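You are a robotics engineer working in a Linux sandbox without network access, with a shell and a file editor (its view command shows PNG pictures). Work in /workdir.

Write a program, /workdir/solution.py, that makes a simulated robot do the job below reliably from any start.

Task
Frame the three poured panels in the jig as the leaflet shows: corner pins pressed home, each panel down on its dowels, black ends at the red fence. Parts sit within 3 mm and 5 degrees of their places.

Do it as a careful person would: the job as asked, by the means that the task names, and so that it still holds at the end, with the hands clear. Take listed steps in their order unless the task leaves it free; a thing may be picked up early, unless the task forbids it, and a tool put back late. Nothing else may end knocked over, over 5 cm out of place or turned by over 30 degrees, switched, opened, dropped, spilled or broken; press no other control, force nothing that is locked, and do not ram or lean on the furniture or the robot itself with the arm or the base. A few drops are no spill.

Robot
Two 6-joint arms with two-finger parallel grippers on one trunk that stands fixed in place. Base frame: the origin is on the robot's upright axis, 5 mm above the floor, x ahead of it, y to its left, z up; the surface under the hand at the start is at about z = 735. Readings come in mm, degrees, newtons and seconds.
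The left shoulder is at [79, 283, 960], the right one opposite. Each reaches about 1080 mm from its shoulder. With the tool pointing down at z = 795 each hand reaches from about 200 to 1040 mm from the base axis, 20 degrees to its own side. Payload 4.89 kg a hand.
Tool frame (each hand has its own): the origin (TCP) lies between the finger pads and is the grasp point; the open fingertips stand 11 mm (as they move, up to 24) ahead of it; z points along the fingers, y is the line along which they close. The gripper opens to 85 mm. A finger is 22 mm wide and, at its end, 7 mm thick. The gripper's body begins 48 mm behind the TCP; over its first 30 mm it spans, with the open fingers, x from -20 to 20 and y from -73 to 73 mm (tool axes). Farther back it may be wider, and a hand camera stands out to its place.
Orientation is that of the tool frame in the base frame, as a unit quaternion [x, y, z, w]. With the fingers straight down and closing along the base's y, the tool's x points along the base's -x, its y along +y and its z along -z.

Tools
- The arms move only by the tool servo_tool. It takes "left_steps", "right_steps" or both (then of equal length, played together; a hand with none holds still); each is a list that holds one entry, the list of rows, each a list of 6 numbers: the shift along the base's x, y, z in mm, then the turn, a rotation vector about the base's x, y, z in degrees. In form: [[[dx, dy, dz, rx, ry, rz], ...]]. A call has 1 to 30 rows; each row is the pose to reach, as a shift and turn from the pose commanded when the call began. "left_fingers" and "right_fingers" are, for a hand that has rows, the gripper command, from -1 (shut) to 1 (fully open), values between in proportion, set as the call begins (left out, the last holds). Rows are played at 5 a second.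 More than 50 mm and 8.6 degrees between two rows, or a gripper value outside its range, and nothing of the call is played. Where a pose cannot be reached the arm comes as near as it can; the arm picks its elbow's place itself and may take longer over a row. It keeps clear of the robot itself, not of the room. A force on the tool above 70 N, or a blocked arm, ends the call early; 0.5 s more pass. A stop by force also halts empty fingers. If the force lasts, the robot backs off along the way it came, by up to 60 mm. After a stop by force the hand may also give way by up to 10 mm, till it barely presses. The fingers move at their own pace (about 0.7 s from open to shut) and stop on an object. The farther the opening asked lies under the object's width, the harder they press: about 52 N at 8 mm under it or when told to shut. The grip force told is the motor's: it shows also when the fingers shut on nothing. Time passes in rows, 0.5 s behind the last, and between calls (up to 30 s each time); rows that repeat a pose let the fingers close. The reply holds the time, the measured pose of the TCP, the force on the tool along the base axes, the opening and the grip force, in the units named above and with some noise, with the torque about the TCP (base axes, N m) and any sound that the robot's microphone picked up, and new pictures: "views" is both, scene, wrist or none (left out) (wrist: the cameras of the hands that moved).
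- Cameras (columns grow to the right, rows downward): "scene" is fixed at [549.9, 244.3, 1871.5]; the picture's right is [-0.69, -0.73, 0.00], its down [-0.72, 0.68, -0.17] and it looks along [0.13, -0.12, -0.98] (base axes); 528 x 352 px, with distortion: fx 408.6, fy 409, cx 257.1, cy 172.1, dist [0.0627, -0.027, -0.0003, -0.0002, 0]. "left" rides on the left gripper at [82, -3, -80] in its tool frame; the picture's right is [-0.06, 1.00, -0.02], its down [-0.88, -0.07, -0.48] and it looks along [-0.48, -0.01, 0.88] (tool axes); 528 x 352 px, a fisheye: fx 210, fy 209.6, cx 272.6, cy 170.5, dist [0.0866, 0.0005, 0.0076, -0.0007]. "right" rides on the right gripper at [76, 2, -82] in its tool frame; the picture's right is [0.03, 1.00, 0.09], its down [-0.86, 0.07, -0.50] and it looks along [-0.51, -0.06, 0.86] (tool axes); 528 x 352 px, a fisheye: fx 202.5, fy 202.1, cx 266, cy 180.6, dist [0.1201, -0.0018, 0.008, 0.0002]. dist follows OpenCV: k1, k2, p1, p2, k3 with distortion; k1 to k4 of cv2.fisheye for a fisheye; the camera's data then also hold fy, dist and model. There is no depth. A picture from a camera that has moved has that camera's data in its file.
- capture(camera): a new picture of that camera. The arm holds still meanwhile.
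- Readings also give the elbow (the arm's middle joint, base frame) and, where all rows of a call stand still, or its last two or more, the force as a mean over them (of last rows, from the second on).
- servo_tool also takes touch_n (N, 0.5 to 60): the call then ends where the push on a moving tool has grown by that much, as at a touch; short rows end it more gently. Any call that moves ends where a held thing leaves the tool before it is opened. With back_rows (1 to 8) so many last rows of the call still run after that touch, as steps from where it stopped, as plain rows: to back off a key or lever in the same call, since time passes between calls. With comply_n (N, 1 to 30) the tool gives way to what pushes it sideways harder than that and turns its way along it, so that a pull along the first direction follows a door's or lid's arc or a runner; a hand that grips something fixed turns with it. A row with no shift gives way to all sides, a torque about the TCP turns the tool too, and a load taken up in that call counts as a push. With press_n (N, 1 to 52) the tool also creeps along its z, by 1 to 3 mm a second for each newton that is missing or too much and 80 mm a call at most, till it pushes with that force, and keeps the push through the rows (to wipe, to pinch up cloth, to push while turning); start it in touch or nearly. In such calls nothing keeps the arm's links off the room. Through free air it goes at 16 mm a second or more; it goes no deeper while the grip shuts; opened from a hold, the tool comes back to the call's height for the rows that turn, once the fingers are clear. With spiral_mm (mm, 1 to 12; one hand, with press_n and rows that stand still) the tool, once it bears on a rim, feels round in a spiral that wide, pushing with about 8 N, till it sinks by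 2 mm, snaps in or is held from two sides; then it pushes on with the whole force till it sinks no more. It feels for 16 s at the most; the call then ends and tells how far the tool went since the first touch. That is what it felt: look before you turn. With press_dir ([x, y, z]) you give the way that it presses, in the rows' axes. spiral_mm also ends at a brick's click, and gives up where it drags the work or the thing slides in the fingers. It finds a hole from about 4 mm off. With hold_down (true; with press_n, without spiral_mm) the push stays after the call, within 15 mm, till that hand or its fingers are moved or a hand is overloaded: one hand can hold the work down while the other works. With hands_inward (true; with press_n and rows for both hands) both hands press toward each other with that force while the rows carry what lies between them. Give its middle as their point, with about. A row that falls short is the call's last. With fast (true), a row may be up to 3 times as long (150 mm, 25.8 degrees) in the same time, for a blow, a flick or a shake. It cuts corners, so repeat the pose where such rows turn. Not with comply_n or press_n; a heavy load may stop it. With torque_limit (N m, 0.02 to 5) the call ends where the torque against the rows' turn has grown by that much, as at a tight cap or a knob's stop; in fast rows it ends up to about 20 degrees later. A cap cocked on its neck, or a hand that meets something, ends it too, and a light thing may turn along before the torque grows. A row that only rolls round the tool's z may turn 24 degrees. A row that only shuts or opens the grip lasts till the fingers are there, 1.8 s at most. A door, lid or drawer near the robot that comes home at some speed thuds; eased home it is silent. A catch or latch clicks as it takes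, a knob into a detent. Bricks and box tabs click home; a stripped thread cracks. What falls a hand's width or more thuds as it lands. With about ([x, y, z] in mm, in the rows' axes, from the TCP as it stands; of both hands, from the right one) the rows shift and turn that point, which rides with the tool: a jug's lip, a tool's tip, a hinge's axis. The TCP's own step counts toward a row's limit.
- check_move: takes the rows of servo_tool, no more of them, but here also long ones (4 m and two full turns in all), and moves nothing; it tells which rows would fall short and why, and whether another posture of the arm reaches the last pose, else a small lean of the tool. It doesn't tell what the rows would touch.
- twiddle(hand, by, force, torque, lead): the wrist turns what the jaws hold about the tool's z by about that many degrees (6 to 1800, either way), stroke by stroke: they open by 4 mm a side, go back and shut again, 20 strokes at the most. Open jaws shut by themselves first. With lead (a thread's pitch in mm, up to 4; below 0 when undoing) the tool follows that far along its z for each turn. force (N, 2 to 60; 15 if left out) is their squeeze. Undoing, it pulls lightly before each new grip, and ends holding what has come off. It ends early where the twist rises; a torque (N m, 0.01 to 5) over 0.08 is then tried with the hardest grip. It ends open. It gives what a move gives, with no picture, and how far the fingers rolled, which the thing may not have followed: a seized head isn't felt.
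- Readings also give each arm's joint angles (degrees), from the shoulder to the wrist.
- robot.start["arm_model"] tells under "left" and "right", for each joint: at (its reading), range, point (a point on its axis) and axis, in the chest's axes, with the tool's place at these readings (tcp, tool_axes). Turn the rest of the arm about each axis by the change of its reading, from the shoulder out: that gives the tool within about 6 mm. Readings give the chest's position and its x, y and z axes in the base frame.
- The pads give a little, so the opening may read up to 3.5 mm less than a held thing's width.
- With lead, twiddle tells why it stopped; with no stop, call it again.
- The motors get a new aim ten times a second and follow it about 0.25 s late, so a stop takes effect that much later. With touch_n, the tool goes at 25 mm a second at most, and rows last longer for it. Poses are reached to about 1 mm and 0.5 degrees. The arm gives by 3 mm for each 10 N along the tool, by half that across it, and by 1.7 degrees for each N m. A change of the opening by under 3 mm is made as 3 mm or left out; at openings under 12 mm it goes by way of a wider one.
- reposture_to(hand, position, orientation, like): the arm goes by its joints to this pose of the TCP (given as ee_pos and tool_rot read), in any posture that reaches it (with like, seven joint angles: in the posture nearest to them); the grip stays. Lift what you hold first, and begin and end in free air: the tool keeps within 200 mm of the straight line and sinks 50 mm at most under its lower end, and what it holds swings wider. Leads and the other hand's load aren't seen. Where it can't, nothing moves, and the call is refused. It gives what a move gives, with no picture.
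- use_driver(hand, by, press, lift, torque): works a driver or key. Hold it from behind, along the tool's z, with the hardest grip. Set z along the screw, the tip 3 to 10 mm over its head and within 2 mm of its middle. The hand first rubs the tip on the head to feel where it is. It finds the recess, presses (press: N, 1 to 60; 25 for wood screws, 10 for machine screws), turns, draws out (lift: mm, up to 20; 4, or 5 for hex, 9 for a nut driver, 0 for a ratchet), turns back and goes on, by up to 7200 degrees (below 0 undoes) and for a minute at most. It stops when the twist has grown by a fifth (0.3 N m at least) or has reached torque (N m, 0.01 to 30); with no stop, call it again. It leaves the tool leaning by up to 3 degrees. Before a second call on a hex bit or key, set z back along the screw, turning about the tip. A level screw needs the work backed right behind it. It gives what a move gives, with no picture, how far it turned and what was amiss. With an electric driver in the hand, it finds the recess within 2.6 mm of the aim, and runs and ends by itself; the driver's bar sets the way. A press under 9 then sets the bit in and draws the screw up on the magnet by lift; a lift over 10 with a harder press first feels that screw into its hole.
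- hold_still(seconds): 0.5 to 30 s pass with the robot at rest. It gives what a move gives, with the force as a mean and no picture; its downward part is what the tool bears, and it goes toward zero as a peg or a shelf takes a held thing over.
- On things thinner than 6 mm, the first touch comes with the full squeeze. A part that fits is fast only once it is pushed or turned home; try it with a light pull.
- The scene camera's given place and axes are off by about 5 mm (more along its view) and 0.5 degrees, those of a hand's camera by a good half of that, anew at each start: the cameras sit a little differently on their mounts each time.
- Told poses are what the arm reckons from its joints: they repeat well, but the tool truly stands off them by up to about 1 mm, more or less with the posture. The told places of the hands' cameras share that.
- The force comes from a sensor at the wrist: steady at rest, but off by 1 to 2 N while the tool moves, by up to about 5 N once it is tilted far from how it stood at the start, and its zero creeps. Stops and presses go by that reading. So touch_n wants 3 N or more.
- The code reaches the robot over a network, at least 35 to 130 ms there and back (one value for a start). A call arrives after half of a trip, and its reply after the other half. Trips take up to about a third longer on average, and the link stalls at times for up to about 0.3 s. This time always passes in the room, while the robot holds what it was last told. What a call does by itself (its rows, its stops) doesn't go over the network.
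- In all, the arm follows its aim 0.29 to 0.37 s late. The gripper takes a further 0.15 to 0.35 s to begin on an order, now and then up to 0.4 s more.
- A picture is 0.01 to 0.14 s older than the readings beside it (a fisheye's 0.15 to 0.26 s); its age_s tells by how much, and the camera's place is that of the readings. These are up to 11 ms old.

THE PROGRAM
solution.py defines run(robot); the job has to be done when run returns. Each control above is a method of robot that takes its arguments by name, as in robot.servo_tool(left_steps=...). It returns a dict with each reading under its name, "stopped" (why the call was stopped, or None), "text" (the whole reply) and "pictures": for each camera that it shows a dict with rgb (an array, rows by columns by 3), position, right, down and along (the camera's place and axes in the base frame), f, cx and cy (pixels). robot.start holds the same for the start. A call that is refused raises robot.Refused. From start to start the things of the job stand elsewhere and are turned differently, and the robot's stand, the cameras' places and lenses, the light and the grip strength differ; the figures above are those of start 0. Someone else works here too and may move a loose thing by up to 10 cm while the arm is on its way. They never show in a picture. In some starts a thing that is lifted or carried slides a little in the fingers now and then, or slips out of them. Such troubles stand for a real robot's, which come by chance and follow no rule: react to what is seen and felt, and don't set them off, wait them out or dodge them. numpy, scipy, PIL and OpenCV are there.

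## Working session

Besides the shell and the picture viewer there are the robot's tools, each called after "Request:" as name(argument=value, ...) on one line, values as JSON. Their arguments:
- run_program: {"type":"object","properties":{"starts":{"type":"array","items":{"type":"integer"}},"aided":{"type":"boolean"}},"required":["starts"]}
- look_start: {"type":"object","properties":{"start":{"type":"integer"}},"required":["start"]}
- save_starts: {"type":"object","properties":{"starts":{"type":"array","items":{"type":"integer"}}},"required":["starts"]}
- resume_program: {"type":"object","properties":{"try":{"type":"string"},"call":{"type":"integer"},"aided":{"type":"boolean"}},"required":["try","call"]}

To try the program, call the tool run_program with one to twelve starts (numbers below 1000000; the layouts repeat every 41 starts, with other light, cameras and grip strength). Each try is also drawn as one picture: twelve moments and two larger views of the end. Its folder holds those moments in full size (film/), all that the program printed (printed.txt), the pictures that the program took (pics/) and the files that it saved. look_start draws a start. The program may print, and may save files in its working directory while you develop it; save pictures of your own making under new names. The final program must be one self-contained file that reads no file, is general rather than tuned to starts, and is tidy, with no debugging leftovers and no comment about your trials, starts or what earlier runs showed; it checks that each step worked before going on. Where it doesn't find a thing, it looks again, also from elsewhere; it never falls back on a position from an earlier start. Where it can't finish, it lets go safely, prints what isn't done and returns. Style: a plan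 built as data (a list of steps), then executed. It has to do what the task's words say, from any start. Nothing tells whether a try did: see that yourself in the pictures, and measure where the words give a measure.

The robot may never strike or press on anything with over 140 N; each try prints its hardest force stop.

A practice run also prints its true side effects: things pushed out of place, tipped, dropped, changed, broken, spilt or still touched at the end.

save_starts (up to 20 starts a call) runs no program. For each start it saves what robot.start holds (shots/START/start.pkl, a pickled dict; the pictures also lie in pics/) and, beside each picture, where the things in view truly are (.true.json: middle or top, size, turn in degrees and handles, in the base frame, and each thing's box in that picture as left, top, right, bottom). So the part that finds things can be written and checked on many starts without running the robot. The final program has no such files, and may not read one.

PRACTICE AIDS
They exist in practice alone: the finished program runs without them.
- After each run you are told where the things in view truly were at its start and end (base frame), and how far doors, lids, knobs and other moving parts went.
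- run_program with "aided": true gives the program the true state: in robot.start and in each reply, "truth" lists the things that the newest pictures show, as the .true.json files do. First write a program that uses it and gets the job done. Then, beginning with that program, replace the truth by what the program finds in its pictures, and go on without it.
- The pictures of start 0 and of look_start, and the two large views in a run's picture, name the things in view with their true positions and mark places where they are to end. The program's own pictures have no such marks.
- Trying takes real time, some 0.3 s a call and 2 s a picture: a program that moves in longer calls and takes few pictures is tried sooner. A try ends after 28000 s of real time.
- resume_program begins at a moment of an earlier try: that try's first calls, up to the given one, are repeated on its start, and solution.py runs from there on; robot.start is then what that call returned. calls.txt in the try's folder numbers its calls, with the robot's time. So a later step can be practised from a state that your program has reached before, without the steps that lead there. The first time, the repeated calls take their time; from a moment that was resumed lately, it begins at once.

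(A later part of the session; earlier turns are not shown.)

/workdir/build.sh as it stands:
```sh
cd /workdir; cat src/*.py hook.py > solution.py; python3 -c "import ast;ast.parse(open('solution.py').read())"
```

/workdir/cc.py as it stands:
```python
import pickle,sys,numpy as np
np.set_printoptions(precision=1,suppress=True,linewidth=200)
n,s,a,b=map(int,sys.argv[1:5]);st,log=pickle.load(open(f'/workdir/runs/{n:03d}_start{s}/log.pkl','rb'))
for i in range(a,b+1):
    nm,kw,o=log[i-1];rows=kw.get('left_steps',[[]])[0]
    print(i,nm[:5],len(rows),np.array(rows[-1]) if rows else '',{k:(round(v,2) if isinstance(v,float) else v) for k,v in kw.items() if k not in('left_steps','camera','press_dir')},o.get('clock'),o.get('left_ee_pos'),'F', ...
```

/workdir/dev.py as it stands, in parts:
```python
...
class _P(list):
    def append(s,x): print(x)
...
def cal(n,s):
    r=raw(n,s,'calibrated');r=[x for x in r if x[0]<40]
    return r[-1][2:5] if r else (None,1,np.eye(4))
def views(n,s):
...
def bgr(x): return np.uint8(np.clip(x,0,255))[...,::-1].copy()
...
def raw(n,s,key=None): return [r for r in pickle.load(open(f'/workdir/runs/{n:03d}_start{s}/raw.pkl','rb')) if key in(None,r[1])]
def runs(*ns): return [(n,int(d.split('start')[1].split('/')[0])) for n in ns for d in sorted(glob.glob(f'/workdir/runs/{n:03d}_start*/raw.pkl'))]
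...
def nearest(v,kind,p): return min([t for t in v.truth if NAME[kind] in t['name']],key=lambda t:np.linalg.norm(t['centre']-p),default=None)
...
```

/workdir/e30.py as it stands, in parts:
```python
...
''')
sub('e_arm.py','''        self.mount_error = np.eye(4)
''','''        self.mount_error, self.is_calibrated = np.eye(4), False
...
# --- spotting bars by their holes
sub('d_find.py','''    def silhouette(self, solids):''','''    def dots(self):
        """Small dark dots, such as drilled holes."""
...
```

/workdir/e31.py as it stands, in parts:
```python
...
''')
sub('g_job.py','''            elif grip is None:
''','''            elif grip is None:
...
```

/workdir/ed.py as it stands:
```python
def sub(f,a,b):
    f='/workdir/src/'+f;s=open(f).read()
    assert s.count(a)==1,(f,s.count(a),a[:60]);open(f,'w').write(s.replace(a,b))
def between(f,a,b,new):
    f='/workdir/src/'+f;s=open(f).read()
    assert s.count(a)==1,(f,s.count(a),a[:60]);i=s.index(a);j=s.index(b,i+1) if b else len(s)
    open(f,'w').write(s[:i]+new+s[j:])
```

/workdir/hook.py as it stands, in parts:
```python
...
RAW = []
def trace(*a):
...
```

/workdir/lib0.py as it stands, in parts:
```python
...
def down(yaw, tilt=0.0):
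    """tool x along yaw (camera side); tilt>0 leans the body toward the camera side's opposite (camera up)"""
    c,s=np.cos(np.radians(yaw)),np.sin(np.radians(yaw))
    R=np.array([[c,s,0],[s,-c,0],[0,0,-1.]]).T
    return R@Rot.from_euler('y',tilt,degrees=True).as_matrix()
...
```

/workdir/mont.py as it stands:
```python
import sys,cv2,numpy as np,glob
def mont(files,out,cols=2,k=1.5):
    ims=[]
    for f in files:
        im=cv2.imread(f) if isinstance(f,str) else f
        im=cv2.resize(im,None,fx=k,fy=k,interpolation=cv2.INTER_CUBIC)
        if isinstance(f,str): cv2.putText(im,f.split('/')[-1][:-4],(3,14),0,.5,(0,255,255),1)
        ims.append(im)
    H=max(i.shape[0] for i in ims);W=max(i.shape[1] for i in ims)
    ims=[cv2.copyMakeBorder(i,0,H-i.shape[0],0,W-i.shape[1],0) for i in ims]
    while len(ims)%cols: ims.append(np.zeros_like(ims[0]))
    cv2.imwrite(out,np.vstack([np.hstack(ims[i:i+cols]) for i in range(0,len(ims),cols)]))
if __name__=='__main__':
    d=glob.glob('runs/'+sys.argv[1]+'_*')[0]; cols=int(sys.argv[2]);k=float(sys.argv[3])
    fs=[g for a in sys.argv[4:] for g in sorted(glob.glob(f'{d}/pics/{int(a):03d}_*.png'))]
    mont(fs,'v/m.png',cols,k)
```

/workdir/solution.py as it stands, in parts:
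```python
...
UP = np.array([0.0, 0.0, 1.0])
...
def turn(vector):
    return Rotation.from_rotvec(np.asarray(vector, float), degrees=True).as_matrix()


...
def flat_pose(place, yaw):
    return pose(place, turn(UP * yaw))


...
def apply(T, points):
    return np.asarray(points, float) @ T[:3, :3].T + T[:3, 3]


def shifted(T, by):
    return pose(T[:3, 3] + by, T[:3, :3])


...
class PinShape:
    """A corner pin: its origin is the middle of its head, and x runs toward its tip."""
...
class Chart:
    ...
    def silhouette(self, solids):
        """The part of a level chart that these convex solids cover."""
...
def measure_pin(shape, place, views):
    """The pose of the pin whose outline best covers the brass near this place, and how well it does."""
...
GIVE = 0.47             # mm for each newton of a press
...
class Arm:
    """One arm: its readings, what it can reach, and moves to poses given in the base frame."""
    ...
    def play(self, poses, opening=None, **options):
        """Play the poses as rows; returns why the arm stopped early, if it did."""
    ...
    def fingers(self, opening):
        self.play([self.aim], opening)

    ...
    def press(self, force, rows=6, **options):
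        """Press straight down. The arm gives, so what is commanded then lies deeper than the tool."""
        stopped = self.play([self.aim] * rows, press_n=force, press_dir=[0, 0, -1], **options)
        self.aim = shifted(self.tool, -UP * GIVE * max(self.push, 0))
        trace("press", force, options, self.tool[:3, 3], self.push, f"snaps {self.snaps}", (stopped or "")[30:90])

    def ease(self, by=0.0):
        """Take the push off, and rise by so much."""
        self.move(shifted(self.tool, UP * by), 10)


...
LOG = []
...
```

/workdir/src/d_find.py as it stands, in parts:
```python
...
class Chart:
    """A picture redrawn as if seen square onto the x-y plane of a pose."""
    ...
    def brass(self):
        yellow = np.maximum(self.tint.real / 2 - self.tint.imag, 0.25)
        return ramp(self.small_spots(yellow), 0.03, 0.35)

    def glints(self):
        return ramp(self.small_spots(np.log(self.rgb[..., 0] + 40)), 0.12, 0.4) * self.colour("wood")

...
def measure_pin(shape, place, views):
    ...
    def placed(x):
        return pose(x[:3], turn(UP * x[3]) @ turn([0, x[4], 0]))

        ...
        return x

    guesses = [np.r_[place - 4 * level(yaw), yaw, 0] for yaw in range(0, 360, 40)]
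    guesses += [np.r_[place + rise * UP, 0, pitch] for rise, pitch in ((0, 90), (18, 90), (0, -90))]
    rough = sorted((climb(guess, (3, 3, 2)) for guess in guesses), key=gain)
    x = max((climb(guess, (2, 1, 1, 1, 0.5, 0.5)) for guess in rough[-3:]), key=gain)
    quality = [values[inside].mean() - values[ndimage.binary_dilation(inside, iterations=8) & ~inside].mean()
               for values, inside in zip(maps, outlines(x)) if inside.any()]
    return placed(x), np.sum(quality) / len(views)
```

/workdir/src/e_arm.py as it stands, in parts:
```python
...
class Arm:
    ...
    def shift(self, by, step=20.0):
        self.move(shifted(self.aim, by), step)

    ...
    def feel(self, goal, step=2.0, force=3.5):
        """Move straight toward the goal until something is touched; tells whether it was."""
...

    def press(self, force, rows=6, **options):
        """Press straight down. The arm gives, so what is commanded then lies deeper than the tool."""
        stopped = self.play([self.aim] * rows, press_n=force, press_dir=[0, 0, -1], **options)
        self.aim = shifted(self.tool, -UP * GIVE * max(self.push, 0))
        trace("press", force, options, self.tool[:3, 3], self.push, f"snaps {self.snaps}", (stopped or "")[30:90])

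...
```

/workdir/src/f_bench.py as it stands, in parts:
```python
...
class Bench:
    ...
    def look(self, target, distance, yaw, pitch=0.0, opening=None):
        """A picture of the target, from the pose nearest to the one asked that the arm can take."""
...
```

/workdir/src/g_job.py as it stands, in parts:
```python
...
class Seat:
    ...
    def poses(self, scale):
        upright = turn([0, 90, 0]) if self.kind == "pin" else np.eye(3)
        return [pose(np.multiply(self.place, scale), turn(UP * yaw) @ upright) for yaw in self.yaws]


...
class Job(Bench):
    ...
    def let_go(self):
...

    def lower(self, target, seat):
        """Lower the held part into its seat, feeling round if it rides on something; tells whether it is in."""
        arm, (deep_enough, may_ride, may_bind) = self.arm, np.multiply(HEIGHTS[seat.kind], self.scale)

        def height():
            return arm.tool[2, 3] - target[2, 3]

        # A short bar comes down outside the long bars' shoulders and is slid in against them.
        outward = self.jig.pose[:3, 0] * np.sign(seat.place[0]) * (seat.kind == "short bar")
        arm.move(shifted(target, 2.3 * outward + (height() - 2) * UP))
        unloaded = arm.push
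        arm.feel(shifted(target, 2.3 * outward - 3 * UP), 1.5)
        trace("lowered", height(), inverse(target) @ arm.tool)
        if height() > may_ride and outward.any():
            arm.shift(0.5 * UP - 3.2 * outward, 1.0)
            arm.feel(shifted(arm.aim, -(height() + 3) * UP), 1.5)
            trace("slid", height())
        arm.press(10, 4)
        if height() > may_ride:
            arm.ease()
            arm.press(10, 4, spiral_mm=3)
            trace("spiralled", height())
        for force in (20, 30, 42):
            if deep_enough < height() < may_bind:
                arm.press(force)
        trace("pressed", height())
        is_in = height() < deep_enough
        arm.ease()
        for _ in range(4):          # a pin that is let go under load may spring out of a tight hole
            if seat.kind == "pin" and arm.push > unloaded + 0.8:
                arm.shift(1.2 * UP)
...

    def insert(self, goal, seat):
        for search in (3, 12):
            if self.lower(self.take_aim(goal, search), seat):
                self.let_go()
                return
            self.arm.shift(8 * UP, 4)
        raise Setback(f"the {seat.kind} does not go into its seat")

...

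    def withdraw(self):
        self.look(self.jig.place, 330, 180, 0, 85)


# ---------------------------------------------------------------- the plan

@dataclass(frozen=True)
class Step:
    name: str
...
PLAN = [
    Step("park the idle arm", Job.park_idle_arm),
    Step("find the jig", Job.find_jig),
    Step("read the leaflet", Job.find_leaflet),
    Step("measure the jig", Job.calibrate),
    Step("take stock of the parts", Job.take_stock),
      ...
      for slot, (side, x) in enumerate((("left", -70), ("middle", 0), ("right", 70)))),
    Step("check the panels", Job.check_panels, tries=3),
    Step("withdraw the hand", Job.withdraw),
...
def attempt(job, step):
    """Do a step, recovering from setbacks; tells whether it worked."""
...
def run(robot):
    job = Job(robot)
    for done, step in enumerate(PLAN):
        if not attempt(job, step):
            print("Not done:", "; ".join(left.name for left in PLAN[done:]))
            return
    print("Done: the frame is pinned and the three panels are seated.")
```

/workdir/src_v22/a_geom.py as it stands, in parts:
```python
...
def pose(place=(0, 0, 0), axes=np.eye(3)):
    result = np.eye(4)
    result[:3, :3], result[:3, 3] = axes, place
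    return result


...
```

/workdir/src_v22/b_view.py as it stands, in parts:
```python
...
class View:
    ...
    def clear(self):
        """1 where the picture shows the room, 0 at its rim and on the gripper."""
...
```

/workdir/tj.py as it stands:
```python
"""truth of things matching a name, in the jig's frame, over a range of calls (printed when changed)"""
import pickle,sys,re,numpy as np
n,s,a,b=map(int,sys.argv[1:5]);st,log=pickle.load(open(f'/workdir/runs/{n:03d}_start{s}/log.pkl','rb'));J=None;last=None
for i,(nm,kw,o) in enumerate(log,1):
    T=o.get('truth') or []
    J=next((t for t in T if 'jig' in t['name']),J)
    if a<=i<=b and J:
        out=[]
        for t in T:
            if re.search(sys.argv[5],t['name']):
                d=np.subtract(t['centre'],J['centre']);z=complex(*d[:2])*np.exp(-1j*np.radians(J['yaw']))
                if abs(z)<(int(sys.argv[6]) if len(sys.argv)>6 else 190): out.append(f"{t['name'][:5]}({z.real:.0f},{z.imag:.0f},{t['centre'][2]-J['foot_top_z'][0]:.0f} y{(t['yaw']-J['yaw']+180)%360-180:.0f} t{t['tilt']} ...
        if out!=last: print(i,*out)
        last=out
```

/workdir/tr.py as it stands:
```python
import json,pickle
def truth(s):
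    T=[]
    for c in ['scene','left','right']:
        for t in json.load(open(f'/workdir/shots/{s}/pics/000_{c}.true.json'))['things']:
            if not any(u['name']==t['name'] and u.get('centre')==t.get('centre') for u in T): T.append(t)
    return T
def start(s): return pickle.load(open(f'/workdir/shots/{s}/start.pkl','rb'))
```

```bash
cd /workdir && python tj.py 023 1006 234 250 'corner' | sed 's/corne(-[^)]*)//g; s/corne(11.,-[^)]*)//' | cut -c1-100; python cc.py 023 1006 237 246 | cut -c1-150; cat > t35.py <<'E'
from dev import *
V=views(23,1006);ME=cal(22,1006)[2];ims=[]
for ks,p in(((265,268,271),[834.9,-61.1,753]),((293,296,299),[804.7,-22.1,780])):
  for k in ks:
    v=V[k];v.pose=v.told@ME;c=Chart(v,pose(p),50,0.8);g=lambda a:cv2.cvtColor(np.uint8(np.clip(a,0,1)*255),8)
    ims.append(np.vstack([bgr(c.rgb),g(np.maximum(c.brass(),c.glints()))]))
cv2.imwrite('o.png',np.hstack(ims))
E
python t35.py
```

```text
234    corne(115,87,45 y162 t0)
236    corne(116,87,43 y162 t1)
237    corne(117,86,38 y164 t2)
238    corne(117,86,36 y164 t1)
239    corne(117,87,34 y167 t3)
240    corne(117,86,35 y168 t2)
241    corne(117,86,36 y167 t2)
242    corne(116,87,36 y167 t2)
243    corne(116,87,37 y168 t2)
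244    corne(116,87,38 y168 t2)
245    corne(163,85,13 y13 t168)
246    corne(166,85,11 y12 t180)
237 servo 15 [ -0.1   0.1 -21.6  -0.   -0.   -0. ] {'touch_n': 3.5} 707.5 [792.5, -9.0, 810.2] F [0.4, 1.4, 0.8] M [-0.1, 0.14, -0.1] 12.0  stopped in
238 servo 4 [0. 0. 0. 0. 0. 0.] {'press_n': 10} 709.0 [792.8, -9.4, 807.5] F [-1.5, 1.4, 9.6] M [-0.17, 0.08, -0.09] 12.0   
239 servo 6 [0. 0. 0. 0. 0. 0.] {'press_n': 20} 710.9 [793.4, -9.7, 802.5] F [-0.5, -0.4, 15.3] M [-0.25, 0.0, -0.08] 12.0   
240 servo 1 [0.  0.  7.2 0.  0.  0. ] {} 711.8 [792.9, -9.6, 803.4] F [1.7, 0.1, 5.0] M [-0.14, -0.02, -0.02] 12.0   
241 servo 1 [0.  0.  1.2 0.  0.  0. ] {} 712.7 [792.9, -9.4, 803.9] F [0.8, -0.7, 3.8] M [-0.15, 0.04, -0.07] 12.0   
242 servo 1 [ 0.   0.   1.2  0.  -0.  -0. ] {} 713.6 [792.8, -9.1, 804.7] F [1.1, -1.7, 2.8] M [-0.1, 0.02, -0.03] 12.0   
243 servo 1 [ 0.   0.   1.2 -0.  -0.   0. ] {} 714.5 [792.8, -9.0, 805.0] F [0.8, -1.1, 2.3] M [-0.07, 0.11, -0.07] 12.0   
244 servo 1 [ 0.   0.   1.2  0.   0.  -0. ] {} 715.4 [792.7, -9.1, 806.3] F [-0.5, 0.5, 0.7] M [-0.01, 0.04, -0.02] 12.0   
245 servo 1 [0. 0. 0. 0. 0. 0.] {'left_fingers': -0.52} 716.7 [792.7, -9.1, 806.4] F [-0.5, 0.5, 0.9] M [-0.02, 0.04, -0.01] 20.7   
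246 servo 2 [ 0.  0. 24.  0. -0. -0.] {} 717.8 [792.7, -9.0, 830.3] F [-0.2, 0.8, 0.6] M [-0.06, 0.08, -0.06] 20.7   
```

View /workdir/o.png

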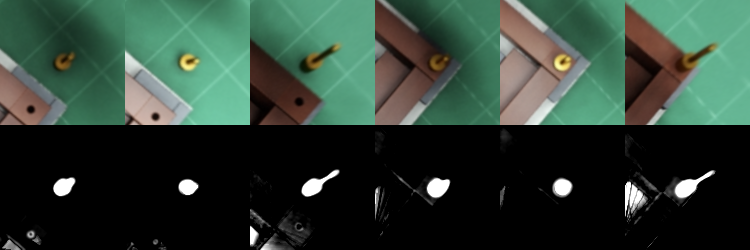

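```bash
cd /workdir && sh build.sh && cat >> solution.py <<'E'
def _run(robot):
    arm=Arm(robot,'left');P=np.array([521.3,44.4,780])
    def tell(s):
        o=LOG[-1][2];t=[t for t in o.get('truth',[]) if 'corner' in t['name'] and np.linalg.norm(t['centre']-P)<40]
        print(s,'tool',arm.tool[:3,3],'F',o['left_force'],arm.opening,o['left_grip_force'],[(x['centre'],x['tilt']) for x in t])
    arm.press(10,3);tell('10')
    for f in (10,13,16):
        arm.play([flat_pose(P,a)@pose(-P)@arm.aim for a in (7,14,7,0,-7,-14,-7,0)],press_n=f,press_dir=[0,0,-1]);arm.aim=shifted(arm.tool,-UP*GIVE*max(arm.push,0));tell(f'twist{f}')
    arm.ease();tell('ease');w=arm.opening
    arm.fingers(w-0.5);tell('w-.5');arm.fingers(w+3);tell('w+3');arm.fingers(w+8);tell('w+8')
E
cat > t36.py <<'E'
from dev import *
V=views(23,1006);_,sc,ME=cal(22,1006);sh=PinShape(sc)
for ks,p in(((265,268,271),[834.9,-61.1,754.2]),((293,296,299),[804.7,-22.1,778.7])):
    vs=[V[k] for k in ks]
    for v in vs: v.pose=v.told@ME
    charts=[Chart(v,pose(p),50,0.8) for v in vs];maps=[np.maximum(c.brass(),c.glints()) for c in charts]
    for pitch,dz in((90,0),(-90,0),(-90,-2),(-90,-4)):
        T=pose(p+dz*UP,turn([0,pitch,0]));print(pitch,dz,[round(float((m[c.silhouette(apply(T,sh.solids[:1] if pitch==90 else sh.solids))]-.45).sum())) for m,c in zip(maps,charts)])
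    T,q=measure_pin(sh,np.array(p),vs);print(T[:3,3],T[:3,0],q)
E
python t36.py
```

```text
90 0 [131, 102, 113]
-90 0 [129, 89, 87]
-90 -2 [132, 94, 105]
-90 -4 [128, 96, 113]
[835.9  -61.6  750.45] [0. 0. 1.] 0.7716059
90 0 [150, 122, 151]
-90 0 [150, 118, 139]
-90 -2 [151, 119, 156]
-90 -4 [142, 115, 137]
[805.2  -22.1  777.95] [ 0.  0. -1.] 0.8143261
```

Request:
resume_program(try="022_start1006", call=209, aided=true)

```text
start 1006: the program ran to its end; ended at 362 s after 8 calls; force stops 0; side effects: the hand isn't clear of frame short1; picture: runs/024_start1006/film.png
truly, at the start (base frame, mm): framing jig middle [668.0, 7.0, 755.0], turned -50.0 degrees; long frame bar middle [883.0, 241.0, 762.0], turned 146.0 degrees; short frame bar middle [961.0, 323.0, 762.0], turned 134.0 degrees; long frame bar middle [828.0, 167.0, 762.0], turned -50.0 degrees; short frame bar middle [948.0, 267.0, 762.0], turned 140.0 degrees; pink poured panel middle [401.0, -388.0, 760.0], turned 149.0 degrees; purple poured panel middle [541.0, -242.0, 761.0], turned 42.0 degrees; teal poured panel middle [510.0, -334.0, 761.0], turned 59.0 degrees; corner pin middle [485.0, -74.0, 753.0], turned -55.0 degrees; corner pin middle [407.0, -226.0, 759.0], turned -163.0 degrees; corner pin middle [414.0, -245.0, 759.0], turned 45.0 degrees; corner pin middle [340.0, -296.0, 759.0], turned -65.0 degrees; panel board middle [482.0, -277.0, 759.0], turned -135.0 degrees; yellow towel middle [646.0, -487.0, 771.0], its own corners [[600.0, -392.0, 769.0], [576.0, -508.0, 748.0], [730.0, -542.0, 748.0], [646.0, -397.0, 748.0]], 19% lying open; framing leaflet middle [933.0, -246.0, 872.0], turned -135.0 degrees
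truly, at the end (base frame, mm): framing jig middle [662.0, 10.0, 755.0], turned -50.0 degrees; long frame bar middle [717.0, 56.0, 767.0], turned 130.0 degrees; short frame bar middle [737.0, -79.0, 767.0], turned 40.0 degrees; long frame bar middle [607.0, -36.0, 767.0], turned -50.0 degrees; short frame bar middle [586.0, 100.0, 767.0], turned 40.0 degrees; pink poured panel middle [401.0, -388.0, 760.0], turned 149.0 degrees; purple poured panel middle [541.0, -242.0, 761.0], turned 42.0 degrees; teal poured panel middle [510.0, -334.0, 761.0], turned 59.0 degrees; corner pin middle [521.0, 45.0, 777.0], turned -147.0 degrees; corner pin middle [407.0, -226.0, 759.0], turned -163.0 degrees; corner pin middle [414.0, -245.0, 759.0], turned 45.0 degrees; corner pin middle [340.0, -296.0, 759.0], turned -65.0 degrees; panel board middle [482.0, -277.0, 759.0], turned -135.0 degrees; frame bar board middle [896.0, 235.0, 750.0], turned -130.0 degrees
10 tool [505.2  36.8 806.6] F [-0.9, -0.9, 9.6] 12.0 34.9 [([521.0, 44.0, 782.0], 2)]
twist10 tool [505.4  37.4 805.1] F [-1.5, 0.9, 7.6] 12.0 34.6 [([521.0, 44.0, 781.0], 0)]
twist13 tool [505.2  37.7 800.5] F [-2.0, 2.3, 11.0] 12.0 34.7 [([520.0, 45.0, 777.0], 1)]
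twist16 tool [504.9  37.5 798.9] F [-3.5, 2.6, 13.9] 12.4 34.9 [([521.0, 45.0, 777.0], 3)]
ease tool [504.9  37.6 799.2] F [-0.8, 0.2, 0.8] 12.4 34.3 [([521.0, 45.0, 777.0], 3)]
w-.5 tool [504.8  37.5 799.2] F [-0.5, -0.4, -1.0] 12.4 0.9 [([521.0, 45.0, 777.0], 3)]
w+3 tool [504.8  37.5 799.2] F [-0.5, -0.5, -1.2] 15.6 0.0 [([521.0, 45.0, 777.0], 3)]
w+8 tool [504.8  37.5 799.2] F [-1.0, -0.6, -1.0] 20.5 0.2 [([521.0, 45.0, 777.0], 3)]
```

```bash
cd /workdir && cat > e32.py <<'E'
from ed import *
sub('d_find.py','''    return placed(x), np.sum(quality) / len(views)''','''    if abs(x[4]) == 90:                 # on its head, it shows its shank above it in the last picture
        head = ndimage.binary_dilation(charts[-1].silhouette(apply(placed(x), shape.solids[:1])), iterations=4)
        shank = charts[-1].silhouette([x[:3] + np.outer((0, 0.9 * shape.tip), UP)]) & ~head
        if shank.sum() > 3:
            x[4] = -90 if ndimage.maximum_filter(maps[-1], 4)[shank].mean() > 0.7 else 90
            trace("_shank", shank.sum(), ndimage.maximum_filter(maps[-1], 4)[shank].mean())
    return placed(x), np.sum(quality) / len(views)''')
sub('e_arm.py','''    def press(self, force, rows=6, **options):
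        """Press straight down. The arm gives, so what is commanded then lies deeper than the tool."""
        stopped = self.play([self.aim] * rows, press_n=force, press_dir=[0, 0, -1], **options)
''','''    def press(self, force, poses=(), **options):
        """Press straight down, through these poses. The arm gives, so its aim then lies deeper than the tool."""
        stopped = self.play(poses or [self.aim] * 4, press_n=force, press_dir=[0, 0, -1], **options)
''')
sub('g_job.py','''        arm.press(10, 4)
''','''        arm.press(10)
''')
sub('g_job.py','arm.press(10, 4, spiral_mm=3)','arm.press(10, spiral_mm=3)')
between('g_job.py','''        for force in (20, 30, 42):''','''    def insert(''','''        for force in (13, 16, 24, 36) if seat.kind == "pin" else (20, 30, 42):
            if deep_enough < height() < may_bind:
                arm.press(force, self.twisting() if seat.kind == "pin" else [arm.aim] * 6)
        trace("pressed", height())
        is_in = height() < deep_enough
        arm.ease()
        if is_in and seat.kind == "pin":        # let go at once or under load, it may spring out of a tight hole
            for _ in range(4):
                if arm.push > unloaded + 1.3:
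                    arm.shift(1.0 * UP)
                    trace("eased", arm.push, unloaded)
            arm.fingers(self.grip.width + 0.3)
        return is_in

''')
sub('g_job.py','''    def lower(self, target, seat):''','''    def twisting(self):
        """Poses that turn the held pin to and fro about its axis, which eases it into a tight hole."""
        axis = apply(self.arm.tool, self.in_hand[:3, 3])
        strokes = [[flat_pose(axis, side * angle) @ pose(-axis) @ self.arm.aim for angle in (7, 14, 7, 0)]
                   for side in (1, -1)]
        return [T for stroke in strokes if all(map(self.is_free, stroke)) for T in stroke]

    def lower(self, target, seat):''')
E
python e32.py && cat > t37.py <<'E'
from dev import *
TRACE=[]
for n,s in runs(17,18,19,22,23):
    R=[r for r in raw(n,s,'examined') if r[2]=='pin' and r[5]>.47 and abs(r[4][2,0])>.7]
    if not R: continue
    V=views(n,s);_,sc,ME=cal(min(n,22),s)
    for r in R[:4]:
        vs=[V[k] for k in V if k<=r[0]][-3:]
        if n==23:
            for v in vs: v.pose=v.told@ME
        RAW.clear();T,q=measure_pin(PinShape(sc),r[4][:3,3],vs);t=nearest(vs[-1],'pin',T[:3,3])
        print(n,s,r[0],'was',r[4][2,0].round(),'now',T[2,0].round(),'true',t['tilt'],'d',np.linalg.norm((t['centre']-T[:3,3])[:2]).round(),[(int(x[2]),round(float(x[3]),2)) for x in RAW])
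E
python t37.py
```

```text
17 19 270 was -1.0 now -1.0 true 4 d 1.0 [(13, 0.01)]
17 27 293 was -1.0 now -1.0 true 31 d 3.0 [(12, 0.0)]
17 27 310 was -1.0 now -1.0 true 32 d 3.0 [(12, 0.01)]
18 338 163 was -1.0 now -1.0 true 0 d 1.0 [(9, 0.0)]
18 338 288 was -1.0 now -1.0 true 0 d 1.0 [(11, 0.02)]
18 422 344 was -1.0 now -1.0 true 0 d 0.0 [(10, 0.02)]
18 679 350 was -1.0 now -1.0 true 0 d 1.0 [(11, 0.0)]
19 932 293 was 1.0 now 1.0 true 180 d 1.0 [(12, 1.0)]
22 1003 240 was -1.0 now -1.0 true 4 d 1.0 [(15, 0.04)]
22 1004 515 was -1.0 now -1.0 true 1 d 1.0 [(12, 0.03)]
22 1004 551 was -1.0 now -1.0 true 0 d 1.0 [(11, 0.0)]
22 1004 687 was 1.0 now 1.0 true 180 d 2.0 [(12, 1.0)]
22 1004 738 was 1.0 now 1.0 true 180 d 1.0 [(10, 1.0)]
22 1006 439 was -1.0 now -1.0 true 0 d 0.0 [(12, 0.0)]
22 1006 453 was -1.0 now -1.0 true 0 d 2.0 [(12, 0.02)]
22 1011 276 was -1.0 now -1.0 true 1 d 1.0 [(13, 0.0)]
22 1024 337 was -1.0 now -1.0 true 0 d 1.0 [(12, 0.0)]
23 1006 271 was -1.0 now 1.0 true 180 d 2.0 [(10, 1.0)]
23 1006 299 was -1.0 now 1.0 true 180 d 2.0 [(11, 1.0)]
```

```bash
cd /workdir && cat > e33.py <<'E'
from ed import *
sub('g_job.py','''    def withdraw(self):
        self.look(self.jig.place, 330, 180, 0, 85)
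''','''    def withdraw(self):
        """Set down whatever is still held, and take the open hand well clear."""
        if self.held:
            self.arm.feel(shifted(self.arm.aim, (self.table - self.arm.aim[2, 3]) * UP), 4)
            self.let_go()
        if self.jig:
            self.look(self.jig.place, 330, 180, 0, 85)
''')
sub('g_job.py','''            print("Not done:"''','''            attempt(job, PLAN[-1])
            print("Not done:"''')
sub('g_job.py','''Job.check_panels, tries=3)''','''Job.check_panels)''')
E
python e33.py && sh build.sh && python -c "import solution"
```

```text
(no output)
```

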